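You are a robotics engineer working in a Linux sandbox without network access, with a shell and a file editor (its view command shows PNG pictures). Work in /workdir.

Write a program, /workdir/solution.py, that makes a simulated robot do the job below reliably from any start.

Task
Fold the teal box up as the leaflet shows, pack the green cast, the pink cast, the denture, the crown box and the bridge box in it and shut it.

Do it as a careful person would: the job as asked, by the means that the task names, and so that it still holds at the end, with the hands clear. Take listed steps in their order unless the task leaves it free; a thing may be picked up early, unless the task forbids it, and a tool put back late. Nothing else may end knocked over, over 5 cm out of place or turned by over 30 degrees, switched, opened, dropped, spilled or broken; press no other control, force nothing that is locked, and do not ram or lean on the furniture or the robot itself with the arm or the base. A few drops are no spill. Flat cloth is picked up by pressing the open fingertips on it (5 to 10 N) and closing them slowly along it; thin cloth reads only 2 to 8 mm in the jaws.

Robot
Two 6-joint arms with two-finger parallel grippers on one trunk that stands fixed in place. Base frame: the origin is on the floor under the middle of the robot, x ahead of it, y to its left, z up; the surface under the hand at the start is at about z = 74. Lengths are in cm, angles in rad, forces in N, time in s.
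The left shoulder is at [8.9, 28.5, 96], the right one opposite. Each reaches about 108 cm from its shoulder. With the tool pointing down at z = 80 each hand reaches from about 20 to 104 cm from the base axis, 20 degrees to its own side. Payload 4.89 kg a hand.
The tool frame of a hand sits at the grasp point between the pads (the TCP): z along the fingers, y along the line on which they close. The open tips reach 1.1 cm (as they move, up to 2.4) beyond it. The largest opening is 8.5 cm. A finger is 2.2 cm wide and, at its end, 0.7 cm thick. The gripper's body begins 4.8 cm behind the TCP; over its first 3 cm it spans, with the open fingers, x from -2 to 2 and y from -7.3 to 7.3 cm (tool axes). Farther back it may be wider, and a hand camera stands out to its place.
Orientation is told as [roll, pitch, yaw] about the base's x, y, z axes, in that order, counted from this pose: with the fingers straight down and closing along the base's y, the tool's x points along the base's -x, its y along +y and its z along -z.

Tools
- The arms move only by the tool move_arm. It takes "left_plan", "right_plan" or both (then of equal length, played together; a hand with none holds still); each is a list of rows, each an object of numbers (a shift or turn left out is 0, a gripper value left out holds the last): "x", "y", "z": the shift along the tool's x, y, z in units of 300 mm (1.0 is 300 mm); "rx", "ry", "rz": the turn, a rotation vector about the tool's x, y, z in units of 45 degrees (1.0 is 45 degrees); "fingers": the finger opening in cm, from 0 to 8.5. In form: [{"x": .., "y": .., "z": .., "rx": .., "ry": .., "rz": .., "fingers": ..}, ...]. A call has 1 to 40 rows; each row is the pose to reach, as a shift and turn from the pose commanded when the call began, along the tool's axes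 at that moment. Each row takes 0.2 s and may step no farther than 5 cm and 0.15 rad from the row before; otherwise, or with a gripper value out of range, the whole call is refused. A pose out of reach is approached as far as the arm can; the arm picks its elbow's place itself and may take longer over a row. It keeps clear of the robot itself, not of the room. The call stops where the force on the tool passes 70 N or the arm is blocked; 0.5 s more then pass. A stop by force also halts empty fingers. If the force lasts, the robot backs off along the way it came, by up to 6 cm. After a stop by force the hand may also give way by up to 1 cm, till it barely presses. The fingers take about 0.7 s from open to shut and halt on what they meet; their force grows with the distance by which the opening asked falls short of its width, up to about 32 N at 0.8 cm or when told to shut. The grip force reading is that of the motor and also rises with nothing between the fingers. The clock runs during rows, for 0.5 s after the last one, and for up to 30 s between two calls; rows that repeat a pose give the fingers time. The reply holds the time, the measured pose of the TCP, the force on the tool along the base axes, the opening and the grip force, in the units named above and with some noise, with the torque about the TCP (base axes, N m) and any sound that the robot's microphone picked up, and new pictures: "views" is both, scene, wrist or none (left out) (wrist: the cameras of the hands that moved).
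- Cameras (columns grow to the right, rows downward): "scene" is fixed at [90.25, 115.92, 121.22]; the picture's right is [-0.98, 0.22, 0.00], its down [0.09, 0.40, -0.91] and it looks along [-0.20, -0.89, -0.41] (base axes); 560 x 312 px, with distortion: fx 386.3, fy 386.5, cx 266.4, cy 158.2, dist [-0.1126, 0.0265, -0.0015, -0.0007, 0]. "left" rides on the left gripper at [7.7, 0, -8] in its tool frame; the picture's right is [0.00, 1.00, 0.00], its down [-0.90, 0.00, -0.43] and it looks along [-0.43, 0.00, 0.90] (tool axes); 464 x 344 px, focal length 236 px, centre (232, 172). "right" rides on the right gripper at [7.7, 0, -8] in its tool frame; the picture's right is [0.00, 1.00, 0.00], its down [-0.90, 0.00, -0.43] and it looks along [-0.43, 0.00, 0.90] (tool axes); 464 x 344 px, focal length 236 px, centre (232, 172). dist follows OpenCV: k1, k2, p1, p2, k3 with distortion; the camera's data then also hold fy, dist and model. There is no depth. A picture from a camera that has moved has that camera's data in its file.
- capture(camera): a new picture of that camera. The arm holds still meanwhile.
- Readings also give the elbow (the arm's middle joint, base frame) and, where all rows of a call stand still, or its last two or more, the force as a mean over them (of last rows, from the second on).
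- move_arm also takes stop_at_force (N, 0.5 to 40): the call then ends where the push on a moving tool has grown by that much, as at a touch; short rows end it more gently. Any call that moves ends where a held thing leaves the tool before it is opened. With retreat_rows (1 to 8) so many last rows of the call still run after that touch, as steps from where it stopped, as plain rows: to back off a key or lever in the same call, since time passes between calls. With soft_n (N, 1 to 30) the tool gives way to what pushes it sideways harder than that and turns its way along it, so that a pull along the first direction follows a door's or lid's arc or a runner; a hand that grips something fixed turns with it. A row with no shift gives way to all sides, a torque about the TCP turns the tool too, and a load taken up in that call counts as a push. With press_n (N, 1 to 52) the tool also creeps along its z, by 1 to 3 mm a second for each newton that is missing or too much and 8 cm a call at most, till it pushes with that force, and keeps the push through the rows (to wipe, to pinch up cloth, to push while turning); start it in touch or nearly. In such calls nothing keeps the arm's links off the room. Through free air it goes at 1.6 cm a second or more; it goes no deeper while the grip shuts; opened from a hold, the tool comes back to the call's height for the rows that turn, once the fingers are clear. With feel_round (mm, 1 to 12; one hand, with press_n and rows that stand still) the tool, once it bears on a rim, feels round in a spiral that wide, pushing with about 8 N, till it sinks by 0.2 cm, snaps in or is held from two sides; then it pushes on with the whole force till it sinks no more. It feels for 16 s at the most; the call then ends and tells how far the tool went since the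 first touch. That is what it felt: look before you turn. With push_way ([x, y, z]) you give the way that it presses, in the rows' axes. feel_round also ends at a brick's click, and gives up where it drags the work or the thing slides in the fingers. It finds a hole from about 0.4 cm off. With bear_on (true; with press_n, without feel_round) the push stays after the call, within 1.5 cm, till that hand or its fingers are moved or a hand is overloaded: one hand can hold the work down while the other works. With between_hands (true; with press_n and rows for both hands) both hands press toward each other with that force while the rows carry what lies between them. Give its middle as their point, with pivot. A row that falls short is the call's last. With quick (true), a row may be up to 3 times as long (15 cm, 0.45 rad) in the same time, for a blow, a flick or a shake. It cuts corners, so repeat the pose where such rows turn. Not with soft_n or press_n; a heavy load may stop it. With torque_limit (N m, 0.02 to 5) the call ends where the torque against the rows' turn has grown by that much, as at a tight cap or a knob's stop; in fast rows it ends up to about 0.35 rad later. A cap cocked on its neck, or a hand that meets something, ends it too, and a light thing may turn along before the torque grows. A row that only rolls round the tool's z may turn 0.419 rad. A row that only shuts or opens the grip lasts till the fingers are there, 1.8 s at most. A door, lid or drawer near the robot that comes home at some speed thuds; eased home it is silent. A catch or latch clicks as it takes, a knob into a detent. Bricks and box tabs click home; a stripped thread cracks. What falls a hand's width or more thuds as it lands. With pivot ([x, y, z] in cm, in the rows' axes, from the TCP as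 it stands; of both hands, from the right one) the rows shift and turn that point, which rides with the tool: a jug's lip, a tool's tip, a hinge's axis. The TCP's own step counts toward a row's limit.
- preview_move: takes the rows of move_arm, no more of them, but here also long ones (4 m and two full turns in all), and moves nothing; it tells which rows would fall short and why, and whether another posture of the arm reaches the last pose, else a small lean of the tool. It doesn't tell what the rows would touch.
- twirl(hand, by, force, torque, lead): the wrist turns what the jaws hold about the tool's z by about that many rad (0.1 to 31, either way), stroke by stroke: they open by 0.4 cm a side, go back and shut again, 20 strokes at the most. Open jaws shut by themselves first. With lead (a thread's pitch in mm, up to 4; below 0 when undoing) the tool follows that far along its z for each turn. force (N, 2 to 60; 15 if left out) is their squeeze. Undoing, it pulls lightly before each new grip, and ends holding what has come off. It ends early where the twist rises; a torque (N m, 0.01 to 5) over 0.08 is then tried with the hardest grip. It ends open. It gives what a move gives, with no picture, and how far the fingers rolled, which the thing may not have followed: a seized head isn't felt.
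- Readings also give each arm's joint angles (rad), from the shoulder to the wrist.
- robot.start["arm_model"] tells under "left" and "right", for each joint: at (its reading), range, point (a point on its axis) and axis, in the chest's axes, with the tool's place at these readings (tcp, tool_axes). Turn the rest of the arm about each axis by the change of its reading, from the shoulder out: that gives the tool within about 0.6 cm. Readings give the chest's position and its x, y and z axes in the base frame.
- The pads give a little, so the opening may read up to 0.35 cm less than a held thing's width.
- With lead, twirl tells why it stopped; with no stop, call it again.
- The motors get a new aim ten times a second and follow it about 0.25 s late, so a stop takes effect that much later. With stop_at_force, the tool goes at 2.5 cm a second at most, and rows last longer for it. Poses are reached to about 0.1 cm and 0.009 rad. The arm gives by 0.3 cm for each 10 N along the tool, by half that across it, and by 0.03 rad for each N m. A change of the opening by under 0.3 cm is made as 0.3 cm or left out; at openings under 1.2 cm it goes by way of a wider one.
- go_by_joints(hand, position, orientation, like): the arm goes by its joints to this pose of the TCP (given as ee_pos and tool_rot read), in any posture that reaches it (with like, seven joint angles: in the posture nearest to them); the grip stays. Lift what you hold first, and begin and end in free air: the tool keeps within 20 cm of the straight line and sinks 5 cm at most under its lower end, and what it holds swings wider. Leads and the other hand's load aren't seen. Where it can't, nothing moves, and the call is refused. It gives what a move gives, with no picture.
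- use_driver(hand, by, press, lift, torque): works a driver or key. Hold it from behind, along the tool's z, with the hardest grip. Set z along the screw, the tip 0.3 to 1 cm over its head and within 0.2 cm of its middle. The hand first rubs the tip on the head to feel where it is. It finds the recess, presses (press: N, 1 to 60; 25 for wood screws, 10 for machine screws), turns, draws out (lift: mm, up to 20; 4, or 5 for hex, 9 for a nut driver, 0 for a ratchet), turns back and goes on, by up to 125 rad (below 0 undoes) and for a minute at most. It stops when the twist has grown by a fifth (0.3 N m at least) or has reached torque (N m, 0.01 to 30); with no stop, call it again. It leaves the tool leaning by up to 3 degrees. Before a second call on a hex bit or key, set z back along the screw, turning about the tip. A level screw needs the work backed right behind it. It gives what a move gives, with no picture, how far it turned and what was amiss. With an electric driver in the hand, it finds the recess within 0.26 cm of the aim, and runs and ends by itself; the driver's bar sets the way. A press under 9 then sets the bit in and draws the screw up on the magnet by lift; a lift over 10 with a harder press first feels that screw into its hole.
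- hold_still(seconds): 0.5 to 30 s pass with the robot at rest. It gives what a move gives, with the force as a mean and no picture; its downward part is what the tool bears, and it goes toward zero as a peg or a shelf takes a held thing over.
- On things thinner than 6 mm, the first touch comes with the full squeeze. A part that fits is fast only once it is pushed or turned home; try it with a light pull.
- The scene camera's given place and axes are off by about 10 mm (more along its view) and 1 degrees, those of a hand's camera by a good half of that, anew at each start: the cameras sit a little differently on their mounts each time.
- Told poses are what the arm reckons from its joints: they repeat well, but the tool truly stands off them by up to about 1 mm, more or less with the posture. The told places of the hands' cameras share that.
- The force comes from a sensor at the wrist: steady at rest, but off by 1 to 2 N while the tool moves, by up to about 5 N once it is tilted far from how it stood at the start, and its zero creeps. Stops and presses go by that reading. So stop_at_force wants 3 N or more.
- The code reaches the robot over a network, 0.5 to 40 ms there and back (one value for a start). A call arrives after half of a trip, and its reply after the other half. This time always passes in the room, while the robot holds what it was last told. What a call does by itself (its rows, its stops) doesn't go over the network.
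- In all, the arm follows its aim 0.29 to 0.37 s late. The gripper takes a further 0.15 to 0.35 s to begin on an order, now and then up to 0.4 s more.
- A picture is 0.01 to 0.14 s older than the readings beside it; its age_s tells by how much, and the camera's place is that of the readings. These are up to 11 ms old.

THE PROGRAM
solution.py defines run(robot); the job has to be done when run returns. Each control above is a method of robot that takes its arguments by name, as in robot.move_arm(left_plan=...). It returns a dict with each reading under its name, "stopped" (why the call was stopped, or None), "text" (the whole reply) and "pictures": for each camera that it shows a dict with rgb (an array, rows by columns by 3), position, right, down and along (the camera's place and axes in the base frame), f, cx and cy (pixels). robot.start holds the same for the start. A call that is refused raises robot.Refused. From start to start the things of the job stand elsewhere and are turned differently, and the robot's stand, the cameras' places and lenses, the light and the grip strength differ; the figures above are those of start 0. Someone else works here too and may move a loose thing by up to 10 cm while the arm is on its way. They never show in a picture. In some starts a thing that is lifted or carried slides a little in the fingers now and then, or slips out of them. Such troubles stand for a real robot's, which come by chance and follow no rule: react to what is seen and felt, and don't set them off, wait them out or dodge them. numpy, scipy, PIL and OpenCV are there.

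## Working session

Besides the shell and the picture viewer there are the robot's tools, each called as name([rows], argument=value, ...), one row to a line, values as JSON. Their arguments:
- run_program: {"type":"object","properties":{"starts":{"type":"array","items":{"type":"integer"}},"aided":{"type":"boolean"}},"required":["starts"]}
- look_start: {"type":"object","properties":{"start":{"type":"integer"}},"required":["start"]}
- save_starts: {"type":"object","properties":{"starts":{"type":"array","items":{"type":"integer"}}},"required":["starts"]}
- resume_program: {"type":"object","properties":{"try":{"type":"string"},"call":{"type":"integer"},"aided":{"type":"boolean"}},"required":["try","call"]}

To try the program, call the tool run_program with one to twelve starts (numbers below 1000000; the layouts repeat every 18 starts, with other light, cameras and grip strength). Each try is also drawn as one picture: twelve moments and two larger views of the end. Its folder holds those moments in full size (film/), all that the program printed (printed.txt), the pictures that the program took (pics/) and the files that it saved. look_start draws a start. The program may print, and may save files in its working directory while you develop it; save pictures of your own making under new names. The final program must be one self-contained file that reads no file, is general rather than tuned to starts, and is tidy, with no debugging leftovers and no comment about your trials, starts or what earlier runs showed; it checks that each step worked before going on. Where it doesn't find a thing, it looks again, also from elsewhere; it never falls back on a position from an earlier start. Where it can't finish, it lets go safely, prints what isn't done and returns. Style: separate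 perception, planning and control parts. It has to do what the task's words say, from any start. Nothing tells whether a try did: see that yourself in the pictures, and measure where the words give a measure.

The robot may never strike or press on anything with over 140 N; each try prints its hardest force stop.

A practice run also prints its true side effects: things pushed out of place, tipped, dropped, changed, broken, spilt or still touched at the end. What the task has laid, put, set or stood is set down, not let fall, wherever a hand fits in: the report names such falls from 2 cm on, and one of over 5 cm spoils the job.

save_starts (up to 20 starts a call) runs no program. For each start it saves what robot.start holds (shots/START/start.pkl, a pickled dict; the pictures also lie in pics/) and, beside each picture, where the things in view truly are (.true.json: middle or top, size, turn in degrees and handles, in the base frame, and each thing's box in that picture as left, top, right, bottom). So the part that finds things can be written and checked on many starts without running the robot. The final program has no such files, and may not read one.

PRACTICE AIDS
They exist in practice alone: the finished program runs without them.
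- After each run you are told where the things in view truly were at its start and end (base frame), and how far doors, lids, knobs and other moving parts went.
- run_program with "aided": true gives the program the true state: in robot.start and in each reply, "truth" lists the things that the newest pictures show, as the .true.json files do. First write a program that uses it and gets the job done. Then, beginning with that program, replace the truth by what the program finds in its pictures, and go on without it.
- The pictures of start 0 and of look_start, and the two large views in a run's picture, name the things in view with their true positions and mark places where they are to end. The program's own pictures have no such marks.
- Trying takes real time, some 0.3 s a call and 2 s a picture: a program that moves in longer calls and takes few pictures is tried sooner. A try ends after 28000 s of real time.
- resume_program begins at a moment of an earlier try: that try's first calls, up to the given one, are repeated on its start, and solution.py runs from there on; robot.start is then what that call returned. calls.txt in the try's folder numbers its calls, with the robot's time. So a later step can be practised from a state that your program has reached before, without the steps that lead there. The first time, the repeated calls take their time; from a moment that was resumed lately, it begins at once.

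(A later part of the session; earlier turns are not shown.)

```bash
cd /workdir; cat dev/src/a_geometry.py dev/src/c_planning.py
```

```text
"""Fold a mailer box from its flat blank, pack five dental things in it and shut it.

Lengths are in cm, forces in N and angles in degrees unless a name says otherwise.
Poses are 4 x 4 matrices.  The box frame lies on the table under the middle of the box's floor,
with x toward its right side, y toward its lid and z up.
"""
import re
from dataclasses import dataclass, field, replace
from functools import cached_property

import cv2
import numpy as np
from scipy.ndimage import binary_dilation, distance_transform_edt, label, map_coordinates, maximum_filter1d
from scipy.optimize import least_squares
from scipy.spatial.transform import Rotation

# ======================================================================================
# Geometry
# ======================================================================================

X, Y, Z = np.eye(3)
SIDE = {"left": -1, "right": 1}
OTHER = {"left": "right", "right": "left"}
ARM_BASE = {"left": np.array([6.0, 42.0, 0.0]), "right": np.array([6.0, -42.0, 0.0])}
TABLE = 74.0


class Failure(Exception):
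    """A step did not work and could not be put right."""


def vec(*values):
    return np.array(values, float)


def unit(v):
    return np.asarray(v, float) / np.linalg.norm(v)


def sin(degrees):
    return np.sin(np.radians(degrees))


def cos(degrees):
    return np.cos(np.radians(degrees))


def wrap(degrees, period=360.0):
    return (degrees + period / 2) % period - period / 2


def heading(degrees):
    return vec(cos(degrees), sin(degrees), 0)


def bearing(v):
    return np.degrees(np.arctan2(v[1], v[0]))


def rotation_of(vector):
    return cv2.Rodrigues(np.asarray(vector, float))[0]


def turn(axis, degrees):
    return rotation_of(unit(axis) * np.radians(degrees))


def pose(position=(0, 0, 0), rotation=None):
    matrix = np.eye(4)
    matrix[:3, 3] = position
    if rotation is not None:
        matrix[:3, :3] = rotation
    return matrix


def flat_pose(x, y, z, yaw):
    return pose((x, y, z), turn(Z, yaw))


def yaw_of(matrix):
    return bearing(matrix[:3, 0])


def inverse(matrix):
    return pose(-matrix[:3, :3].T @ matrix[:3, 3], matrix[:3, :3].T)


def apply(matrix, points):
    return np.asarray(points, float) @ matrix[:3, :3].T + matrix[:3, 3]


def shifted(matrix, shift):
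    return pose(matrix[:3, 3] + shift, matrix[:3, :3])


def at_level(matrix, other):
    """A pose raised or lowered to the height of another one."""
    return shifted(matrix, (other - matrix)[2, 3] * Z)


def turn_about(point, axis, degrees):
    rotation = turn(axis, degrees)
    return pose(np.asarray(point, float) - rotation @ point, rotation)


def turn_between(a, b):
    """The rotation vector (rad, outer axes) that takes pose a's axes to pose b's."""
    return Rotation.from_matrix(b[:3, :3] @ a[:3, :3].T).as_rotvec()


def is_near(a, b):
    return np.linalg.norm((a - b)[:3, 3]) < 2.5 and np.linalg.norm(turn_between(a, b)) < 0.2


def blend(a, b, share):
    rotation = rotation_of(turn_between(a, b) * share) @ a[:3, :3]
    return pose(a[:3, 3] + (b[:3, 3] - a[:3, 3]) * share, rotation)


def steps(first, last, size):
    """Values from first to last, both included, at most size apart."""
    return np.linspace(first, last, int(np.ceil(abs(last - first) / size - 1e-9)) + 1)


def both_halves(half):
    """An outline that is symmetric about the y axis, from its right half."""
    return tuple(half) + tuple((-x, y) for x, y in reversed(half))


def at_height(points, height):
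    return np.column_stack([points, np.full(len(points), height)])


def hull(points):
    """The convex outline round points, seen from above; it runs anticlockwise."""
    return cv2.convexHull(np.asarray(points, np.float32)[:, :2].copy())[:, 0].astype(float)


def clearance(outline, points):
    """How far points lie outside a convex outline, seen from above; negative inside."""
    sides = np.roll(outline, -1, axis=0) - outline
    offsets = np.asarray(points, float)[..., None, :2] - outline
    depth = ((offsets[..., 0] * sides[:, 1] - offsets[..., 1] * sides[:, 0]) / np.hypot(*sides.T)).max(axis=-1)
    shares = np.clip((offsets * sides).sum(axis=-1) / (sides ** 2).sum(axis=1), 0, 1)
    return np.where(depth > 0, np.linalg.norm(offsets - shares[..., None] * sides, axis=-1).min(axis=-1), depth)


def excess(values, limit):
    return np.maximum(np.asarray(values) - limit, 0)


# ---- The gripper ----

WIDE_OPEN = 8.5
FINGER_HALF_WIDTH = 1.1
PAD_THICKNESS = 0.7
CAMERA_PLACE = vec(7.7, 0, -8)


def tip_reach(gap):
    """How far the fingertips reach beyond the TCP; they swing forward as they close."""
    return np.sqrt(5.75 ** 2 - (gap / 2 - 0.55) ** 2) - 3.3


def tool_axes(camera, lean=0.0, toward=None):
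    """Fingers down, the camera on the given side, the wrist leaning toward a level direction."""
    x = unit(camera)
    upright = np.column_stack([x, np.cross(-Z, x), -Z])
    return turn(np.cross(Z, x if toward is None else toward), lean) @ upright


def tool_at(point, axes, local):
    """The tool pose that puts a point given in the tool frame at a place."""
    return pose(np.asarray(point, float) - axes @ np.asarray(local, float), axes)


def tips_at(point, axes, gap):
    return tool_at(point, axes, (0, 0, tip_reach(gap)))


def tips_against(point, normal, axes, gap):
    """The tool pose in which the fingertips just touch a plane, their middle facing the point."""
    corners = np.array([(x * FINGER_HALF_WIDTH, y * (gap / 2 + back), -rise)
                        for x in (-1, 1) for y in (-1, 1)
                        for back, rise in ((PAD_THICKNESS, 0.0), (1.2, 0.7))])
    stand_off = np.max(-(corners @ axes.T) @ normal)
    return tips_at(np.asarray(point, float) + stand_off * normal, axes, gap)


# ---- The box ----

CARD = 0.3


@dataclass(frozen=True)
class Panel:
    """A piece of the blank: its outline and its crease, as they lie in the flat blank."""
    parent: str
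    crease: tuple
    outward: tuple
    outline: tuple


def make_panels():
    panels = {
        "floor": Panel("", (0, 0), (0, 0), both_halves([(9.65, -8.15), (9.65, 8.15)])),
        "front wall": Panel("floor", (0, -8.15), (0, -1),
                            both_halves([(9.75, -13.7), (9.75, -8.15)])),
        "wall top": Panel("front wall", (0, -13.7), (0, -1),
                          both_halves([(9.3, -14.35), (9.3, -13.7)])),
        "inner wall": Panel("wall top", (0, -14.35), (0, -1), both_halves(
            [(3.6, -19.5), (3.9, -19.8), (6.8, -19.8), (7.1, -19.5), (9.0, -19.5), (9.3, -14.35)])),
        "back wall": Panel("floor", (0, 8.15), (0, 1), both_halves([(9.55, 8.15), (9.55, 13.65)])),
        "lid": Panel("back wall", (0, 13.65), (0, 1), both_halves([(9.2, 13.65), (9.2, 28.85)])),
        "flap": Panel("lid", (0, 28.85), (0, 1), both_halves([(8.65, 28.85), (7.45, 33.4)])),
    }
    for name, s in SIDE.items():
        def mirrored(points):
            return tuple((s * x, y) for x, y in points)

        panels[f"{name} side"] = Panel("floor", (s * 9.65, 0), (s, 0), mirrored(
            [(9.65, -8.0), (15.05, -8.0), (15.05, 8.0), (9.65, 8.0)]))
        for end, e in (("front", -1), ("back", 1)):
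            panels[f"{name} {end} ear"] = Panel(f"{name} side", (s * 12.4, e * 7.85), (0, e), mirrored(
                [(9.95, e * 7.85), (14.85, e * 7.85), (14.85, e * 11.8), (13.85, e * 13.75),
                 (9.95, e * 13.75)]))
        panels[f"{name} wing"] = Panel("lid", (s * 9.2, 21.3), (s, 0), mirrored(
            [(9.2, 14.25), (9.9, 14.4), (10.9, 15.05), (11.9, 16.15), (12.8, 17.7), (13.65, 19.5),
             (13.65, 26.5), (9.2, 28.25)]))
    return panels


PANELS = make_panels()


def panel_pose(name, angles):
    """Where a panel's points of the flat blank go when the creases stand at these angles."""
    panel = PANELS[name]
    if not panel.parent:
        return np.eye(4)
    fold = turn_about(vec(*panel.crease, CARD / 2), np.cross(vec(*panel.outward, 0), Z),
                      angles.get(name, 0.0))
    return panel_pose(panel.parent, angles) @ fold


def panel_poses(angles):
    """As panel_pose, for all panels."""
    poses = {"floor": np.eye(4)}
    for name, panel in list(PANELS.items())[1:]:
        axis = (panel.outward[1], -panel.outward[0], 0)
        poses[name] = poses[panel.parent] @ turn_about(vec(*panel.crease, CARD / 2), axis, angles.get(name, 0.0))
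    return poses


@dataclass(frozen=True)
class Box:
    """Where the box is and how far its creases are folded."""
    x: float
    y: float
    yaw: float
    angles: dict = field(default_factory=dict)

    @property
    def frame(self):
        return flat_pose(self.x, self.y, TABLE, self.yaw)

    def folded(self, angles):
        return replace(self, angles={**self.angles, **angles})


# ---- The things to pack ----

@dataclass(frozen=True)
class Grip:
    """How a thing is held: the direction of closing and the fingertips' place, in its own frame."""
    across: float
    offset: float
    width: float
    height: float


@dataclass(frozen=True)
class Kind:
    """A thing's colour, corners and grips, and its place in the box, which suits the first grip."""
    hue: float
    corners: np.ndarray
    symmetry: int
    grips: tuple
    place: tuple


def solid(*layers):
    return np.vstack([at_height(both_halves(half), z) for heights, half in layers for z in heights])


CAST = solid(((0.0, 1.0), [(2.5, 2.9), (3.3, 1.7), (2.3, -1.5), (0.0, -2.9)]),
             ((1.9,), [(3.05, 2.6), (3.05, 1.5), (2.2, -1.3), (0.8, -2.5)]),
             ((2.5,), [(2.7, 2.3), (2.7, 1.2), (2.0, -1.1), (0.7, -2.2)]))
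DENTURE = solid(((0.3, 0.8), [(3.1, 2.8), (3.25, 2.15), (2.7, -0.5), (1.85, -1.9), (0.65, -2.7)]),
                ((1.8,), [(2.7, 2.1), (2.65, 0.9), (2.2, -0.5), (1.6, -1.45), (0.45, -2.25)]))
CAST_GRIPS = (Grip(90, 0.0, 5.0, 1.35), Grip(0, 1.2, 6.6, 0.6))
RED = -12
KINDS = {
    "green cast": Kind(125, CAST, 360, CAST_GRIPS, (-0.7, 4.1, 107)),
    "pink cast": Kind(27, CAST, 360, CAST_GRIPS, (4.7, 2.6, -31)),
    "denture": Kind(RED, DENTURE, 360, (Grip(0, 1.2, 6.25, 0.9), Grip(90, 0.0, 5.5, 0.5)), (-2.5, -3.4, 178)),
    "crown box": Kind(RED, solid(((0.0, 2.2), [(2.1, 2.1), (2.1, -2.1)])), 90,
                      (Grip(0, 0.0, 4.2, 1.1),), (-6.3, 1.6, 90)),
    "bridge box": Kind(238, solid(((0.0, 2.2), [(2.9, 1.9), (2.9, -1.9)])), 180,
                       (Grip(90, 0.0, 3.8, 1.1), Grip(0, 0.0, 5.8, 0.6)), (4.4, -3.3, -89)),
}


@dataclass(frozen=True)
class Thing:
    """Where a thing stands, and by how much its outline differed from the pictures."""
    name: str
    x: float
    y: float
    z: float
    yaw: float
    misfit: float = 0.0

    @property
    def frame(self):
        return flat_pose(self.x, self.y, self.z, self.yaw)

    @property
    def place(self):
        return vec(self.x, self.y, self.z)

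    @property
    def corners(self):
        return apply(self.frame, KINDS[self.name].corners)

    def moved(self, motion):
        frame = motion @ self.frame
        return Thing(self.name, *frame[:3, 3], yaw_of(frame))
# ======================================================================================
# Planning
# ======================================================================================
# A way is a list of waypoints; a waypoint is (tool pose, finger gap).  The ways for folding
# and shutting are given in the box frame.


def placed(frame, way):
    return [(frame @ tool, gap) for tool, gap in way]


def beside(waypoint, x, y, z):
    return shifted(waypoint[0], vec(x, y, z)), waypoint[1]


def above(waypoint, height):
    return beside(waypoint, 0, 0, height)


def backed_off(waypoint, distance):
    return waypoint[0] @ pose((0, 0, -distance)), waypoint[1]


def half_turned(waypoint):
    return waypoint[0] @ pose(rotation=turn(Z, 180)), waypoint[1]


# ---- Getting about ----

UPRIGHT_REACH = 87.0
TRAVEL_HEIGHT = TABLE + 27
TWIST_RANGE = {"left": (-153, 182), "right": (-181, 150)}


def homeward(hand, point):
    return (ARM_BASE[hand] - point) * (1, 1, 0)


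def stretch(hand, point):
    return np.linalg.norm(homeward(hand, point))


def posture(hand, tool):
    """A tool pose as seven numbers: its place, its tilt and its twist, both counted from home.

    The tilt is a rotation vector; the twist is zero when the camera is on the side of the arm's base.
    """
    axes = turn(Z, -bearing(homeward(hand, tool[:3, 3]))) @ tool[:3, :3]
    axis = np.cross(-Z, axes[:, 2])
    tilt = axis / max(np.linalg.norm(axis), 1e-9) * np.arctan2(np.linalg.norm(axis), -axes[2, 2])
    middle = np.mean(TWIST_RANGE[hand])
    twist = wrap(bearing(rotation_of(-tilt) @ axes[:, 0]) - middle) + middle
    return np.concatenate([tool[:3, 3], tilt, [twist]])


def tool_from_posture(hand, values):
    place, tilt, twist = values[:3], values[3:6], values[6]
    return pose(place, turn(Z, bearing(homeward(hand, place))) @ rotation_of(tilt) @ tool_axes(heading(twist)))


def twist_room(hand, tool):
    """How far the wrist is from the nearer end of its turn."""
    (least, most), twist = TWIST_RANGE[hand], posture(hand, tool)[6]
    return min(twist - least, most - twist)


def plan_swing(hand, start, goal, gap=None):
    """A straight way on which the wrist turns the way round that its joint allows."""
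    a, b = posture(hand, start), posture(hand, goal)
    return [(tool_from_posture(hand, a + share * (b - a)), gap)
            for share in steps(0, 1, 1 / (1 + abs(b - a)[6] // 50))[1:]]


def plan_travel(hand, start, goal, gap=None):
    """A way to a pose that passes over whatever stands on the table."""
    def lifted(tool):
        home, rise = homeward(hand, tool[:3, 3]), excess(TRAVEL_HEIGHT, tool[2, 3])
        return shifted(tool, rise * Z + unit(home) * min(rise, excess(np.linalg.norm(home), 80)))

    if np.linalg.norm((goal - start)[:2, 3]) < 12 and np.linalg.norm(turn_between(start, goal)) < 0.5:
        return [(goal, gap)]
    return [(lifted(start), None)] + plan_swing(hand, lifted(start), lifted(goal), gap) + [(goal, gap)]


def plan_view(hand, target, distance, twist=0.0, lean=0.0):
    """The tool pose from which the hand's camera sees a point, clear of the fingers."""
    home = unit(homeward(hand, target))
    axes = tool_axes(turn(Z, twist) @ home, lean, home)
    return tool_at(target, axes, CAMERA_PLACE + distance * vec(-0.15, 0, 0.99))


def plan_scan(hand, aside=0.0):
    """Views of the part of the table that lies before a hand; another aside gives other views."""
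    looks = {"right": ((42, -5, 52, -35, 0), (66, -22, 50, -15, 5), (92, -5, 58, -15, 32)),
             "left": ((58, 25, 52, 15, 0), (85, 35, 50, 0, 12), (106, 55, 50, 0, 32))}[hand]
    return [plan_view(hand, vec(x - 4 * abs(aside), y + 10 * aside, TABLE), distance, twist + 50 * aside, lean)
            for x, y, distance, twist, lean in looks]


def plan_blank_views(hand, blank):
    """Two views of the whole blank, with the camera turned about."""
    middle = apply(blank.frame, (0, 5, 0))
    lean = np.interp(stretch(hand, middle), (60, 85, 110), (0, 22, 42))
< truncated lines 442-664 >
...total < 95:
            way.append((tool_at(crease, axes, (FINGER_HALF_WIDTH + 0.1, 0, tip_reach(gap) - 1.8)), gap))
        else:
            way.append(push_panel("lid", lid_angles(total), (-3.5, 27.4), axes, gap))
    return way


def cup_crease(name, lid, place, reach, depth, fold, slant=0.0):
    """One fingertip on the outer face of a panel, the other on that of the panel it hangs from.

    The wrist slants along the crease toward the flap's end, or toward the right side.
    """
    panel = PANELS[name]
    outward = vec(*panel.outward, 0)
    along = np.abs(np.cross(outward, Z))
    crease = vec(*panel.crease, 0) * (1 - along) + place * along
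    on_parent = crease - reach * outward
    on_panel = (crease + (depth * cos(fold) + CARD / 2 * sin(fold)) * outward
                + (depth * sin(fold) + CARD / 2 * (1 - cos(fold))) * Z)
    inward = np.cross(np.cross(outward, Z), unit(on_panel - on_parent))
    z, x = cos(slant) * inward - sin(slant) * along, sin(slant) * inward + cos(slant) * along
    gap = np.linalg.norm(on_panel - on_parent)
    local = tool_at((on_panel + on_parent) / 2, np.column_stack([x, np.cross(z, x), z]),
                    (FINGER_HALF_WIDTH * np.sign(slant), 0, tip_reach(gap)))
    return panel_pose(panel.parent, lid_angles(89 + lid)) @ local, gap


def cup_wing(hand, lid, fold):
    return cup_crease(f"{hand} wing", lid, 24.8, 4.0, 2.6, fold, 42)


def cup_flap(lid, fold):
    return cup_crease("flap", lid, 1.0, 4.0, 2.3, fold)


def cup_back(lid):
    return half_turned(cup_crease("lid", lid, -3.0, 2.5, 3.0, lid - 4))


# ---- Where to work, and how to get the blank there ----

BLANK_MIDDLE = vec(0, 6.8, 0)
BLANK_OUTLINE = hull([corner for panel in PANELS.values() for corner in panel.outline])
BLANK_RIM = at_height(outline_samples(BLANK_OUTLINE, 3.0)[0], 0.0)
SCOOP_SITES = at_height(both_halves([(16, -5.5), (16, 5.5), (3.5, -20.5)]) + ((-14.5, 20), (-14.5, 26)), 0.0)
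HAND_ROOM = at_height([(33, -4), (31, 6), (27, 13), (9, 39), (-3, 42)], 0.0)


def spread(poses, points):
    """Points of the box frame in the base frame, for each row (x, y, yaw) of poses."""
    poses = np.asarray(poses, float)[..., None, :]
    moved = (points[:, :2] @ (1, 1j)) * np.exp(1j * np.radians(poses[..., 2])) + poses[..., :2] @ (1, 1j)
    return np.stack([moved.real, moved.imag], axis=-1)


def grid_of(*axes):
    return np.stack(np.meshgrid(*axes), axis=-1).reshape(-1, len(axes))


def choose_work_place(bench):
    """The place at which both hands reach all creases, on the table and clear of the leaflet."""
    poses = grid_of(steps(50, 64, 1), steps(-10, 24, 1), steps(-78, -42, 2))

    def distance(hand, x, y):
        return np.linalg.norm(spread(poses, np.array([(x, y)]))[:, 0] - ARM_BASE[hand][:2], axis=1)

    cost = (excess(distance("left", -3.5, 35), 77) ** 3 + excess(distance("right", 20, -3), 62) ** 3
            + excess(37, distance("left", -25, 0)) ** 3 + excess(31, distance("right", 0, -33)) ** 3
            + 6 * excess(clearance(bench.top, spread(poses, SCOOP_SITES)).max(axis=1), -1.5) ** 2
            + 10 * excess(2, bench.from_leaflet(spread(poses, np.vstack([BLANK_RIM, HAND_ROOM]))).min(axis=1)) ** 2
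            + 0.01 * ((poses - (53, 5, -62)) ** 2).sum(axis=1))
    return Box(*poses[cost.argmin()])


def blank_at(middle, yaw):
    x, y, _ = middle - turn(Z, yaw) @ BLANK_MIDDLE
    return Box(x, y, yaw)


def blank_between(a, b, share):
    """The blank part of the way from one place to another, turning about its middle."""
    first, last = apply(a.frame, BLANK_MIDDLE), apply(b.frame, BLANK_MIDDLE)
    return blank_at(first + share * (last - first), a.yaw + share * wrap(b.yaw - a.yaw))


def blank_sweep(route):
    return [blank_between(a, b, share) for a, b in zip(route, route[1:]) for share in steps(0, 1, 0.1)]


def plan_blank_route(blank, goal, bench):
    """Places for the blank: it is slid to where it has room, turned there and slid to its goal."""
    def route(middle):
        return [blank, blank_at(middle, blank.yaw), blank_at(middle, goal.yaw), goal]

    def cost(middle):
        poses = np.array([(box.x, box.y, box.yaw) for box in blank_sweep(route(middle))])
        rim, middles = spread(poses, BLANK_RIM), spread(poses, BLANK_MIDDLE[None])[:, 0]
        return (20 * (excess(2, bench.from_leaflet(rim).min(axis=1)) ** 2).sum()
                + 0.05 * (excess(clearance(bench.top, rim).max(axis=1), 2) ** 2).sum()
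                + 20 * (excess(clearance(bench.top, middles), -14) ** 2).sum()
                + np.linalg.norm(np.diff(middles, axis=0), axis=1).sum()
                + 0.1 * np.linalg.norm(middle - target) + excess(stretch("right", middle), 86) ** 2)

    target = apply(goal.frame, BLANK_MIDDLE)
    return route(min(target + at_height(grid_of(steps(-12, 15, 3), steps(-9, 21, 3)), 0.0), key=cost))


def plan_press_points(blank, goal):
    """Where the hands press on the blank to slide it: both, if both reach, else the nearer one."""
    halfway = blank_between(blank, goal, 0.5)
    middle = apply(halfway.frame, (0, 3, 0))
    home = unit(sum(unit(homeward(hand, middle)) for hand in SIDE))

    def pressing(hand, sideways):
        outward = SIDE[hand] * np.cross(Z, home)
        axes = tool_axes(outward, 11) if sideways else tool_axes(homeward(hand, middle))
        return inverse(halfway.frame) @ tips_against(middle + sideways * outward + CARD * Z, Z, axes, 0.0), 0.0

    both = {hand: pressing(hand, 11.0) for hand in SIDE}
    if all(stretch(hand, (box.frame @ both[hand][0])[:3, 3]) < 82 for hand in SIDE for box in (blank, goal)):
        return both
    nearer = min(SIDE, key=lambda hand: stretch(hand, middle))
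    return {nearer: pressing(nearer, 0.0)}


def plan_drag(blank, goal, points):
    """The blank's places under the pressing fingertips, which go a little farther as they slip."""
    travel = max(np.linalg.norm(((goal.frame - blank.frame) @ tool)[:3, 3]) for tool, _ in points.values())
    return [blank_between(blank, goal, share) for share in np.linspace(0, 1 + 0.9 / max(travel, 1), 12)]


# ---- Carrying things ----

THING_RADIUS = 3.7
TILTED_REACH = 104.0


@dataclass(frozen=True)
class Obstacle:
    """What a carried thing has to pass over, if it comes nearer to it than the margin."""
    outline: np.ndarray
    height: float
    margin: float


def box_obstacles(box):
    if not box.angles:
        return [Obstacle(hull(apply(box.frame, BLANK_RIM)), CARD, 6.0)]
    body, lid = (hull(apply(box.frame, at_height(both_halves([(x, near), (x, far)]), 0.0)))
                 for x, near, far in ((9.8, -8.3, 14), (13, 17, 33)))
    return [Obstacle(body, 5.9, 7.0), Obstacle(lid, 23.0, 10.5)]


def list_obstacles(box, bench, others):
    leaflet = [] if bench.leaflet is None else [Obstacle(bench.leaflet, 45.0, 5.0)]
    return box_obstacles(box) + leaflet + [Obstacle(hull(thing.corners), 2.6, 6.5) for thing in others]


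def work_clearance(points, route):
    """How far points keep from where the blank is going to be and from the hands that fold it."""
    room = hull(apply(route[-1].frame, np.vstack([BLANK_RIM * 1.15, at_height([(21, -3), (21, 3)], 0.0)])))
    return np.min([clearance(room, points)]
                  + [clearance(hull(apply(box.frame, BLANK_RIM)), points) for box in blank_sweep(route)], axis=0)


def is_in_the_way(thing, route):
    now = clearance(hull(apply(route[0].frame, BLANK_RIM)), thing.place) if len(route) > 1 else np.inf
    return work_clearance(thing.place, route) < min(THING_RADIUS + 1, now - 0.3)


def is_at_hand(thing, box):
    """Whether the right hand can bring a thing to the box without passing the lid."""
    x, y, _ = apply(inverse(box.frame), thing.place)
    return stretch("right", thing.place) < UPRIGHT_REACH and (x > 15 or y < 10)


def choose_spot(hand, route, bench, others):
    """A free spot in the right hand's reach; that hand leaves the nearer ones to the left hand."""
    spots = at_height(grid_of(steps(25, 110, 1.0), steps(-60, 60, 1.0)), TABLE)
    spots = spots[clearance(bench.top, spots) < -THING_RADIUS]
    left, right = (np.linalg.norm(homeward(side, spots), axis=1) for side in SIDE)
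    lacks = [excess(clearance(bench.top, spots), -7), excess(8, bench.from_leaflet(spots)),
             2 * excess(THING_RADIUS + 2, work_clearance(spots, route)),
             excess(right, UPRIGHT_REACH - 5), excess(38, right),
             excess(20, apply(inverse(route[-1].frame), spots)[:, 0])]
    lacks += [excess(11, np.linalg.norm(spots - thing.place, axis=1)) for thing in others]
    if hand == "left":
        under_the_hand = spots + 9 * homeward(hand, spots) / left[:, None]
        lacks += [excess(11, np.linalg.norm(under_the_hand - thing.place, axis=1)) for thing in others]
        lacks += [2 * excess(left, TILTED_REACH - 3)]
    return spots[(10 * np.sum(np.square(lacks), axis=0) + (left if hand == "left" else np.abs(left - 101))).argmin()]


@dataclass(frozen=True)
class Transfer:
    """The tool poses at which a hand takes a thing and sets it down, and the width it should feel."""
    hand: str
    take: np.ndarray
    leave: np.ndarray
    width: float
    play: float = 2.4
    tolerance: float = 0.9


def crowding(tool, gap, outlines):
    """How far the open fingers would cut into some outlines."""
    across = np.outer((-1, 1), (gap / 2, gap / 2 + 1.1)).ravel()
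    fingers = apply(tool, at_height(grid_of((-FINGER_HALF_WIDTH, 0, FINGER_HALF_WIDTH), across), 0))
    return sum(excess(0.1, clearance(outline, fingers).min()) for outline in outlines)


def surroundings(box, others):
    """The outlines of what stands in the way of the fingers: other things and the box's walls."""
    walls = [hull(apply(box.frame, at_height(grid_of(x, y), 0.0))) for x, y in (
        ((-10.5, -9.3), (-9, 9)), ((9.3, 10.5), (-9, 9)), ((-10, 10), (-9, -7.2)), ((-10, 10), (7.7, 9)))]
    return [hull(thing.corners) for thing in others] + (walls if box.angles else [])


def plan_upright_transfer(hand, thing, goals, grips, outlines):
    """The easiest way to bring a thing to one of some frames with the fingers upright, or None."""
    options = []
    for grip in grips:
        for spin in range(0, 360, KINDS[thing.name].symmetry):
            for camera in (-90, 90):
                local = tips_at(vec(0, grip.offset, grip.height), tool_axes(heading(grip.across + camera)), grip.width)
                take = thing.frame @ flat_pose(0, 0, 0, spin) @ local
                play = 2.4 if crowding(take, grip.width + 3, outlines) == 0 else 1.0
                crowded = crowding(take, grip.width + play, outlines)
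                for rank, goal in enumerate(goals):
                    room = min(twist_room(hand, take), twist_room(hand, goal @ local))
                    if room > 0 and crowded < 0.6:
                        cost = 200 * crowded + 40 * (rank + grips.index(grip)) - min(room, 90)
                        options.append((cost, Transfer(hand, take, goal @ local, grip.width, play)))
    return min(options, key=lambda option: option[0])[1] if options else None


def plan_tilted_transfer(hand, thing, spot):
    """The hand, stretched out with its camera on top, draws a far thing in."""
    farthest = max(stretch(hand, thing.place), stretch(hand, spot))
    lean = np.interp(farthest, (UPRIGHT_REACH, TILTED_REACH), (30, 52))
    short = min(excess(stretch(hand, thing.place), TILTED_REACH + 1), 1.5)

    def grasp(point):
        home = unit(homeward(hand, point))
        axes = tool_axes(turn(Z, -SIDE[hand] * 176) @ home, lean, home)
        return tips_at(point + (short - 0.4) * home + (0.4 + FINGER_HALF_WIDTH * sin(lean)) * Z, axes, 6.0)

    return Transfer(hand, grasp(thing.place), grasp(spot), 6.1, tolerance=2.6)


def packed_frame(name, box):
    x, y, yaw = KINDS[name].place
    return box.frame @ flat_pose(x, y, CARD, yaw)


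def lies_on(thing, box):
    """Whether a thing stands on the card rather than on the table."""
    on_blank = not box.angles and clearance(hull(apply(box.frame, BLANK_RIM)), thing.place) < 0
    return on_blank or is_inside(thing, box)


def is_inside(thing, box):
    return bool(box.angles) and np.all(np.abs(apply(inverse(box.frame), thing.place)[:2]) < (9.5, 8.0))


def misplacement(thing, box):
    """How far a thing's outline sticks out of the one it is to have in the box."""
    return clearance(hull(apply(packed_frame(thing.name, box), KINDS[thing.name].corners)), thing.corners).max()


def plan_parking(thing, route, bench, others):
    """A transfer to a free spot, if possible turned as the thing is to lie in the box."""
    hand = "right" if stretch("right", thing.place) < UPRIGHT_REACH else "left"
    spot = choose_spot(hand, route, bench, others)
    if max(stretch(hand, thing.place), stretch(hand, spot)) > UPRIGHT_REACH:
        return plan_tilted_transfer(hand, thing, spot)
    yaw = yaw_of(packed_frame(thing.name, route[-1]))
    goals = [flat_pose(*spot, yaw + change) for change in (0, 50, -50)]
    return plan_upright_transfer(hand, thing, goals, KINDS[thing.name].grips, surroundings(route[0], others))


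def plan_packing(thing, box, others):
    """The transfer to a thing's place in the box; None if it has to be set down elsewhere first."""
    if not is_at_hand(thing, box):
        return None
    return plan_upright_transfer("right", thing, [packed_frame(thing.name, box)], KINDS[thing.name].grips[:1],
                                 surroundings(box, others))


def plan_carry(transfer, bench, obstacles):
    """A low way over the table from where a thing is taken to above where it is set down."""
    first, last = transfer.take[:3, 3], transfer.leave[:3, 3]
    shares = steps(0, 1, 1 / 15)[:, None]

    def track(via):
        points = np.vstack([first + shares * (via - first), via + shares[1:] * (last - via)])
        heights = np.max([np.where(clearance(o.outline, points) < o.margin, o.height, 0) for o in obstacles], axis=0)
        return points, maximum_filter1d(heights, 3) + 1.5

    def cost(via):
        points, heights = track(via)
        lengths = np.linalg.norm(np.diff(points, axis=0), axis=1)
        risks = 1 + 0.05 * heights ** 2 + excess(clearance(bench.top, points), -6) ** 2
        return lengths @ risks[1:] + excess(stretch(transfer.hand, via), stretch(transfer.hand, first)) ** 2

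    middle = (first + last) / 2
    points, heights = track(min(middle + at_height(grid_of(steps(-30, 30, 5), steps(-30, 30, 5)), 0.0), key=cost))
    travelled = np.cumsum(np.linalg.norm(np.diff(points, axis=0, prepend=points[:1]), axis=1))
    a, b = posture(transfer.hand, transfer.take), posture(transfer.hand, transfer.leave)
    floor = min(first[2], last[2])
    way = [tool_from_posture(transfer.hand, np.concatenate([point[:2], [floor + height], (a + share * (b - a))[3:]]))
           for point, height, share in zip(points, heights, travelled / max(travelled[-1], 1e-6))]
    return [(tool, None) for tool in way]
```

```bash
cd /workdir; sed -n 100,332p dev/src/c_planning.py
```

```text
def plan_blank_views(hand, blank):
    """Two views of the whole blank, with the camera turned about."""
    middle = apply(blank.frame, (0, 5, 0))
    lean = np.interp(stretch(hand, middle), (60, 85, 110), (0, 22, 42))
    return [plan_view(hand, middle, 48, twist, lean) for twist in (-80, 70)]


def plan_inside_view(tool, box):
    """The camera above the box's middle, where no wall hides anything; the tool is not turned."""
    return tool_at(apply(box.frame, (0, -1, 0)), tool_axes(tool[:3, 0] * (1, 1, 0)), CAMERA_PLACE + (-3.5, 0, 28))


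def plan_rest(hand):
    return pose((40, -SIDE[hand] * 52, TABLE + 38), tool_axes(-X))


def plan_standby(hand):
    """Above and beside the box, with all of it in the camera's view."""
    return pose((SIDE[hand] * 17, 2, 25), tool_axes(SIDE[hand] * X)), WIDE_OPEN


# ---- Picking up a flat panel ----

SCOOP_LEAN = 30.0


@dataclass(frozen=True)
class Edge:
    """A free edge of the flat blank at which a panel is picked up.

    Both fingers end up under the panel, or astride it.
    """
    middle: tuple
    outward: tuple
    gap: float
    lift: float
    astride: bool = False


def side_edge(hand):
    return Edge((SIDE[hand] * 15.05, 0.0), (SIDE[hand], 0), WIDE_OPEN, 0.6)


FRONT_EDGE = Edge((0.0, -19.5), (0, -1), 5.0, 0.9)
WING_EDGE = Edge((-13.65, 23.0), (-1, 0), 4.6, 0.9, astride=True)


def edge_pose(edge, lifter, bearer, lean=0.0):
    """Both fingertips beside an edge, each given as (way in past the edge, height)."""
    outward = vec(*edge.outward, 0)
    along = np.cross(-Z, outward)
    half = edge.gap / 2 + PAD_THICKNESS / 2
    tips = (bearer, lifter) if edge.astride else (lifter, bearer)
    a, b = (vec(*edge.middle, height) - inward * outward + s * half * along
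            for s, (inward, height) in zip((1, -1), tips))
    y = unit(a - b)
    z = tool_axes(outward, lean)[:, 2]
    z = unit(z - y * (z @ y))
    axes = np.column_stack([np.cross(y, z), y, z])
    return tool_at((a + b) / 2, axes, (-FINGER_HALF_WIDTH, 0, tip_reach(edge.gap))), edge.gap


def plan_bite(edge, bite):
    """One fingertip on the table, pushed against the edge by this much."""
    return edge_pose(edge, (bite, 0.0), (bite - 0.5, 0.0))


def plan_scoop(edge, bite):
    """One fingertip lifts the edge a little by friction; the other one gets under it."""
    clear = bite - 0.5
    lifted, waiting, under = (bite + 0.05, edge.lift), (clear, 0.0), (bite + 0.05, 0.0)
    then, last = ((clear - 0.2, 1.0), (clear - 0.4, 1.3)) if edge.astride else ((clear, 0.6), (bite, 1.15))
    return ([edge_pose(edge, (bite + 0.02, edge.lift / 2), waiting)] + [edge_pose(edge, lifted, waiting)] * 4
            + [edge_pose(edge, lifted, under)] * 3
            + [edge_pose(edge, (clear, edge.lift), under)] * 3
            + [edge_pose(edge, then, (bite + 0.15, 0.6), SCOOP_LEAN / 2),
               edge_pose(edge, last, (bite + 0.35, 1.15), SCOOP_LEAN)])


# ---- Folding ----

def plan_hold(hand, x, y, lean=0.0, toward=None, gap=WIDE_OPEN):
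    """The fingertips on the box's floor."""
    axes = tool_axes(SIDE[hand] * X, lean, toward)
    return tips_against(vec(x, y, CARD), Z, axes, gap), gap


FRONT_HOLD = plan_hold("left", -3.5, 5.5, 25, unit((-1, 1, 0)), 0.0)


def carry_panel(name, edge, angles, lean, overlap):
    """The fingers' sides bear a panel's edge; once it is steep, their tips push its outer face."""
    frame = panel_pose(name, angles)
    axes = tool_axes(vec(*edge.outward, 0), lean)
    corner = apply(frame, vec(*edge.middle, 0))
    down_the_face, normal = frame[:3, :3] @ -vec(*edge.outward, 0), frame[:3, :3] @ -Z
    along = axes[:, 2] if axes[:, 2] @ normal > 0 and normal[2] < 0 else down_the_face
    return tool_at(corner + overlap * along, axes, (-FINGER_HALF_WIDTH, 0, tip_reach(edge.gap))), edge.gap


def push_panel(name, angles, point, axes, gap):
    """The fingertips against the outer face of a panel, at a point given in the flat blank."""
    frame = panel_pose(name, angles)
    return tips_against(apply(frame, vec(*point, 0)), frame[:3, :3] @ -Z, axes, gap), gap


def plan_side(hand, first, last):
    name, edge, s = f"{hand} side", side_edge(hand), SIDE[hand]
    way = []
    for angle in steps(first, last, 8):
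        if angle < 100:
            overlap = np.interp(angle, (20, 50, 100), (0.7, 1.1, 0.8))
            way.append(carry_panel(name, edge, {name: angle}, SCOOP_LEAN, overlap))
        else:
            axes = tool_axes(s * X, np.interp(angle, (100, 150), (SCOOP_LEAN, 5)))
            way.append(push_panel(name, {name: angle}, (s * 13.9, 0), axes, edge.gap))
    return way


def plan_ear(hand, end, first, last):
    """The shut fingers push an ear round its upright crease."""
    s, e = SIDE[hand], -1 if end == "front" else 1
    name = f"{hand} {end} ear"
    axes = tool_axes(s * X, 10, unit(vec(s, e, 0)))
    return [push_panel(name, {f"{hand} side": np.interp(angle, (70, 130), (90, 88)), name: angle},
                       (s * 11.7, e * 11.7), axes, 0.0) for angle in steps(first, last, 10)]


def front_angles(total):
    """How the three creases of the front share a turn of the inner wall that is pushed at its end.

    While the inner wall presses the ears down, the front wall is drawn out a little, so that
    the sides can come upright behind it.
    """
    marks = (0, 35, 102, 117, 150, 172, 190, 210, 240, 255, 270)
    wall = np.interp(total, marks, (0, 15, 90, 90, 90, 89, 89, 90, 90, 90, 90))
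    top = np.interp(total, marks, (0, 10, 6, 14, 46, 69, 86, 96, 96, 94, 90))
    return {"front wall": wall, "wall top": top, "inner wall": total - wall - top}


def plan_front(first, last, last_lean=SCOOP_LEAN):
    """The fingers bear the front wall by the inner wall's edge."""
    totals = steps(first, last, 6)
    return [carry_panel("inner wall", FRONT_EDGE, front_angles(total), lean,
                        np.interp(total, (20, 60, 100), (1.0, 1.6, 1.0)))
            for total, lean in zip(totals, np.linspace(SCOOP_LEAN, last_lean, len(totals)))]


def plan_roll(first, last):
    """One finger rolls the inner wall over while the other one backs the front wall."""
    way = []
    for total in steps(first, last, 5):
        frame = panel_pose("inner wall", front_angles(total))
        reach = np.interp(total, (100, 150, 185, 215, 245), (18.5, 17.9, 17.6, 18.1, 18.9))
        point, normal = apply(frame, vec(0, -reach, 0)), frame[:3, :3] @ -Z
        axes = tool_axes(X, np.interp(total, (45, 100, 120, 180), (8, SCOOP_LEAN, SCOOP_LEAN, 0)), -Y)
        inward = -axes[:, 1]
        corners = [-0.35 * inward, 0.35 * inward, 0.95 * inward - 0.65 * axes[:, 2]]
        tip = point + normal * max(-corner @ normal for corner in corners) - 0.35 * inward
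        gap = 5.0 if total < 205 else tip[1] + np.interp(total, (205, 235), (9.4, 8.4))
        way.append((tool_at(tip, axes, (0, -gap / 2, tip_reach(gap))), gap))
    return way


def astride_front(gap, height):
    """One finger against the outside of the front wall, the other one in the box."""
    return tips_at(vec(0, max(gap, 0.95) / 2 - 8.35, height), tool_axes(X), max(gap, 1.0)), gap


def on_wall_top(x, lean=0.0):
    return tips_against(vec(x, -7.75, 5.8), Z, tool_axes(X, lean, -Y), 0.0), 0.0


def plan_raise_lid(first, last):
    """The rear finger bears the left wing, and with it the lid and the back wall."""
    way, gap = [], WING_EDGE.gap
    for angle in steps(first, last, 6):
        edge = apply(panel_pose("left wing", {"back wall": angle}), vec(-13.65, 25.0, 0))
        axes = turn(Z, np.interp(angle, (25, 50), (-14, 0))) @ tool_axes(-X, SCOOP_LEAN)
        overlap = np.interp(angle, (6, 25, 60), (0.9, 1.8, 2.8))
        way.append((tool_at(edge, axes, (-FINGER_HALF_WIDTH, gap / 2, tip_reach(gap) - overlap)), gap))
    return way


UPRIGHT = {"back wall": 86, "lid": 4}


def pinch_panel(name, angles, tip, slant, camera, gap):
    """The fingers astride a panel, from the flap's end, their tips at a point of the flat blank."""
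    z = -turn(Z, -slant) @ Y
    x = camera * np.cross(-z, Z)
    axes = np.column_stack([x, np.cross(z, x), z])
    return panel_pose(name, angles) @ tips_at(vec(*tip, CARD / 2), axes, CARD), gap


def pinch_wing(hand, angle, gap=0.0, lid=UPRIGHT):
    s = SIDE[hand]
    return pinch_panel(f"{hand} wing", {**lid, f"{hand} wing": angle}, (s * 11.6, 23.3), s * 25, s, gap)


def pinch_flap(angles, gap=0.0):
    return pinch_panel("flap", angles, (-3.5, 29.8), -20, -1, gap)


def plan_flap(start, first, last):
    """The pinching fingers turn the flap and let the back wall settle where it is out of the way."""
    return [pinch_flap({"flap": angle,
                        "back wall": np.interp(angle, (0, 45), (start["back wall"], 42)),
                        "lid": np.interp(angle, (0, 45), (start["lid"], 8))}) for angle in steps(first, last, 8)]


# ---- Shutting ----

SHUT = {"lid": 84, "left wing": 65, "right wing": 65, "flap": 42}


def lid_angles(total):
    return {"back wall": min(total, 89), "lid": max(0, total - 89)}


def plan_sweep(first, last):
    """The open fingers stand behind the lid's far crease and bring it up and over."""
    way, gap = [], 4.0
    for total in steps(first, last, 8):
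        crease = apply(panel_pose("lid", lid_angles(total)), vec(-3.5, 28.85, 0))
        axes = tool_axes(-Y, np.interp(total, (30, 70, 100, 130), (28, 5, -4, -10)), Y)
        if total < 95:
            way.append((tool_at(crease, axes, (FINGER_HALF_WIDTH + 0.1, 0, tip_reach(gap) - 1.8)), gap))
        else:
            way.append(push_panel("lid", lid_angles(total), (-3.5, 27.4), axes, gap))
    return way
```

```bash
cd /workdir; cat dev/src/d_control.py dev/src/e_lookout.py dev/src/g_run.py
```

```text
# ======================================================================================
# Control
# ======================================================================================

TOOL_DOWN = np.diag([-1.0, 1.0, -1.0])
FAST, CARRYING, SLOW, GENTLE = 4.5, 3.0, 1.5, 0.6
MOST_ROWS = 40
GIVE = 0.03


class Hands:
    """Moves the two hands through absolute waypoints: (pose, finger gap), either may be None."""

    def __init__(self, robot):
        self.robot = robot
        self.reply, self.clicks = robot.start, 0
        self.aim = {hand: self.where(hand) for hand in SIDE}
        self.gap = {hand: min(self.opening(hand), WIDE_OPEN) for hand in SIDE}

    def where(self, hand):
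        rotation = Rotation.from_euler("xyz", self.reply[f"{hand}_tool_rot"]).as_matrix()
        return pose(self.reply[f"{hand}_ee_pos"], rotation @ TOOL_DOWN)

    def force(self, hand):
        return np.array(self.reply[f"{hand}_force"], float)

    def opening(self, hand):
        return float(self.reply[f"{hand}_finger_gap"])

    def joints(self, hand):
        return np.array(self.reply[f"{hand}_joint angles"], float)

    def _sample(self, ways, step):
        """Cuts the hands' ways into rows that reach their n-th waypoints together."""
        rows = {hand: [] for hand in ways}
        now = {hand: (self.aim[hand], self.gap[hand]) for hand in ways}
        turn_step = min(0.14, 0.14 * step)
        for index in range(max(len(way) for way in ways.values())):
            goals, count = {}, 1
            for hand, way in ways.items():
                goal, gap = way[min(index, len(way) - 1)]
                goal = now[hand][0] if goal is None else goal
                goals[hand] = (goal, now[hand][1] if gap is None else gap)
                count = max(count, np.linalg.norm((goal - now[hand][0])[:3, 3]) / step,
                            np.linalg.norm(turn_between(now[hand][0], goal)) / turn_step)
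            count = int(np.ceil(count - 1e-6))
            for hand, (goal, gap) in goals.items():
                rows[hand] += [(blend(now[hand][0], goal, k / count), gap) for k in range(1, count + 1)]
            now = goals
        return rows

    def _plan(self, hand, rows):
        plan = []
        for goal, gap in rows:
            change = inverse(self.aim[hand]) @ goal
            values = [*change[:3, 3] / 30, *turn_between(np.eye(4), change) / (np.pi / 4), gap]
            plan.append(dict(zip(("x", "y", "z", "rx", "ry", "rz", "fingers"), map(float, values))))
        return plan

    def _call(self, rows, **options):
        plans = {f"{hand}_plan": self._plan(hand, part) for hand, part in rows.items()}
        self.reply = self.robot.move_arm(**plans, **options)
        self.clicks += str(self.reply.get("heard")).count("click")
        for hand, part in rows.items():
            self.aim[hand], self.gap[hand] = part[-1]

    def _settle(self, hand, free):
        """Keeps the record of the commanded pose true; tells whether the hand arrived."""
        actual = self.where(hand)
        off = np.linalg.norm((actual - self.aim[hand])[:3, 3])
        askew = np.linalg.norm(turn_between(actual, self.aim[hand]))
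        arrived = off < 2.0 and askew < 0.08 and not self.reply["stopped"]
        if not arrived:
            self.aim[hand] = actual
        elif free:
            self.aim[hand] = blend(self.aim[hand], actual, 1.0 if off > 0.15 or askew > 0.012 else 0.3)
        return arrived

    def follow(self, ways, step=FAST, free=True, carrying=False, **options):
        """Runs the ways of one or both hands; tells whether they got to their ends."""
        rows = self._sample(ways, step)
        while all(rows.values()):
            self._call({hand: part[:MOST_ROWS] for hand, part in rows.items()}, **options)
            parted = re.search(r"row (\d+).*left the tool", self.reply["stopped"] or "")
            last = all(len(part) <= MOST_ROWS for part in rows.values())
            arrived = all([self._settle(hand, free and last) for hand in rows])
            if parted and not carrying:
                done = int(parted.group(1)) - 1
                rows = self._sample({hand: part[done:] for hand, part in rows.items()}, step)
            elif arrived:
                rows = {hand: part[MOST_ROWS:] for hand, part in rows.items()}
            else:
                return False
        return True

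    def move(self, hand, way, step=FAST, free=True, **options):
        if not self.follow({hand: way}, step, free, **options):
            raise Failure(f"the {hand} hand did not get through ({self.reply['stopped']})")

    def move_both(self, ways, step=FAST, free=True):
        if not self.follow(ways, step, free):
            raise Failure(f"the hands did not get through ({self.reply['stopped']})")

    def work(self, hand, way, step=SLOW):
        """A move in touch with the work."""
        self.move(hand, way, step, free=False)

    def creep(self, ways, newtons=8.0):
        """Moves slowly and stops at a touch; tells whether the way was free."""
        return self.follow(ways, SLOW, free=False, stop_at_force=newtons)

    def travel(self, hand, goal, gap=None):
        self.move(hand, plan_travel(hand, self.aim[hand], goal, gap))

    def lift(self, hand, height):
        self.move(hand, [(shifted(self.aim[hand], height * Z), None)])

    def set_gap(self, hand, gap):
        self.work(hand, [(None, gap)] * 5)

    def press(self, hand, newtons, **options):
        """Presses straight down with a set force."""
        down = self.aim[hand][:3, :3].T @ -Z
        self._call({hand: [(self.aim[hand], self.gap[hand])] * 5},
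                   press_n=newtons, push_way=[float(v) for v in down], **options)
        if self.reply["stopped"]:
            self.aim[hand] = self.where(hand)
            raise Failure(f"the {hand} hand could not press ({self.reply['stopped']})")
        sunk = self.where(hand)[2, 3] - GIVE * newtons - self.aim[hand][2, 3]
        self.aim[hand] = shifted(self.aim[hand], sunk * Z)

    def drag(self, ways, newtons):
        """Runs ways while the fingertips press down with a set force."""
        down = self.aim[next(iter(ways))][:3, :3].T @ -Z
        self.follow(ways, SLOW, free=False, press_n=newtons, push_way=[float(v) for v in down])
        self.aim.update({hand: shifted(self.where(hand), -GIVE * newtons * Z) for hand in ways})

    def release(self):
        """Both hands loosen their grip and back away along their fingers."""
        for hand in SIDE:
            here = (self.where(hand), min(self.opening(hand) + 1.5, WIDE_OPEN))
            self.follow({hand: [here] * 4 + [backed_off(here, 6)]}, SLOW)

    def wait(self, seconds):
        self.reply = self.robot.hold_still(seconds=seconds)

    def picture(self, camera):
        return self.robot.capture(camera=camera)["pictures"][camera]
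class Lookout:
    """Points the hands' cameras and keeps what they have shown."""

    def __init__(self, hands):
        self.hands = hands
        self.mounts = {hand: np.zeros(6) for hand in SIDE}
        self.sightings = []
        self.box = self.bench = None
        self.things = {}

    def view(self, hand):
        picture = self.hands.picture(hand)
        return View(hand, picture, self.hands.where(hand), self.hands.opening(hand), self.mounts)

    def give_room(self, hand):
        """Takes the other hand out of this one's way."""
        other = OTHER[hand]
        if np.linalg.norm((self.hands.aim[other] - plan_rest(other))[:3, 3]) > 3:
            self.hands.travel(other, plan_rest(other), WIDE_OPEN)

    def views_from(self, hand, tools):
        self.give_room(hand)
        views = []
        for tool in tools:
            self.hands.follow({hand: plan_travel(hand, self.hands.aim[hand], tool, WIDE_OPEN)})
            views.append(self.view(hand))
        return views

    def others(self, name):
        return [thing for thing in self.things.values() if thing.name != name]

    # ---- The scene as a whole ----

    def survey(self):
        """Finds the blank, the table, the leaflet and the things, and how the cameras sit."""
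        views = []
        for aside in (0, -1, 1):
            for hand in ("right", "left"):
                views += self.views_from(hand, plan_scan(hand, aside))
            blank = find_blank(views)
            if blank is None:
                continue
            for hand in SIDE:
                views += self.views_from(hand, plan_blank_views(hand, blank))
            self.box = find_blank(views) or blank
            self.calibrate(views)
            self.bench = Bench(find_table(views, self.box), find_leaflet(views, self.box))
            if self.bench.leaflet is not None:
                break
        if self.box is None:
            raise Failure("the teal blank was not found")
        for name in KINDS:
            if not self.spot(name, views, afresh=True):
                self.search(name)

    def calibrate(self, views):
        self.sightings.append((fit_box(views, self.box), views))
        self.box = calibrate(self.mounts, self.sightings)[-1]

    # ---- The things ----

    def spot(self, name, views, afresh=False):
        """Looks for a thing, unless afresh only where no other one is known; tells whether it was there."""
        known = [thing for thing in self.others(name) if is_inside(thing, self.box) or not afresh]
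        for thing in find_things(views, name, TABLE, known):
            in_reach = min(stretch(hand, thing.place) for hand in SIDE) < TILTED_REACH + 12
            if thing.misfit < 0.6 and in_reach and clearance(self.bench.top, thing.place) < 2:
                if lies_on(thing, self.box):
                    thing = min(find_things(views, name, TABLE + CARD, known) or [thing],
                                key=lambda other: np.linalg.norm(other.place - thing.place))
                self.things[name] = thing
                return True
        return False

    def search(self, name):
        """Looks round where a thing was last, and then all over the table."""
        if name in self.things:
            place = self.things[name].place
            hand = "right" if stretch("right", place) < UPRIGHT_REACH else "left"
            lean = np.interp(stretch(hand, place), (70, 105), (0, 30))
            for distance, twist in ((42, 0), (36, 70), (36, -70)):
                if self.spot(name, self.views_from(hand, [plan_view(hand, place, distance, twist, lean)])):
                    return
        for aside in (-1, 1, 0):
            for hand in ("right", "left"):
                if self.spot(name, self.views_from(hand, plan_scan(hand, aside)), afresh=True):
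                    return
        raise Failure(f"the {name} was not found")

    # ---- The box ----

    def follow_blank(self, hands, expected):
        views = [self.view(hand) for hand in hands]
        self.box = fit_box(views, search_box(views, expected, 12, 30))

    def go_to_standby(self):
        for hand in SIDE:
            self.hands.travel(hand, *placed(self.box.frame, [plan_standby(hand)])[0])

    def look_at_box(self, ranges):
        """Both cameras look at the box from their standby, and from elsewhere if it isn't there."""
        for _ in range(3):
            views = [self.view(hand) for hand in SIDE]
            before, self.box = self.box, locate_box(views, self.box, ranges)
            if mismatch(views, self.box) > POOR_MATCH:
                views = [view for hand in SIDE for view in self.views_from(hand, plan_blank_views(hand, before))]
                self.box = locate_box(views, before, ranges)
            elif is_near(self.box.frame, before.frame):
                return
            self.go_to_standby()
        raise Failure("the box was not found")

    def find_box_again(self):
        self.go_to_standby()
        self.look_at_box({"back wall": (24, 72)})

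    def has_box_stayed(self, view):
        return mismatch([view], self.box) < POOR_MATCH

    def look_into_box(self, hand):
        """Sees where the things in the box lie, and looks for those that aren't there."""
        def look():
            self.give_room(hand)
            self.hands.travel(hand, plan_inside_view(self.hands.aim[hand], self.box), WIDE_OPEN)
            return self.view(hand)

        names = [name for name, thing in self.things.items() if is_inside(thing, self.box)]
        view, before = look(), self.box
        if not self.has_box_stayed(view):
            self.find_box_again()
            for name in names:
                self.things[name] = self.things[name].moved(self.box.frame @ inverse(before.frame))
            view = look()
        for name in names:
            if not self.spot(name, [view]):
                self.search(name)
def run(robot):
    job = Job(robot)
    to_do = {"making room": job.make_room, "folding the box": job.folder.fold, "packing": job.pack,
             "shutting the box": job.folder.shut}
    try:
        for name, step in list(to_do.items()):
            step()
            del to_do[name]
        print("The box is folded, packed and shut.")
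    except (Failure, robot.Refused) as trouble:
        print(f"Stopped: {trouble}. Not done: {', '.join(to_do)}. Not packed: {', '.join(job.unpacked()) or 'nothing'}.")
        job.stop_safely()
```

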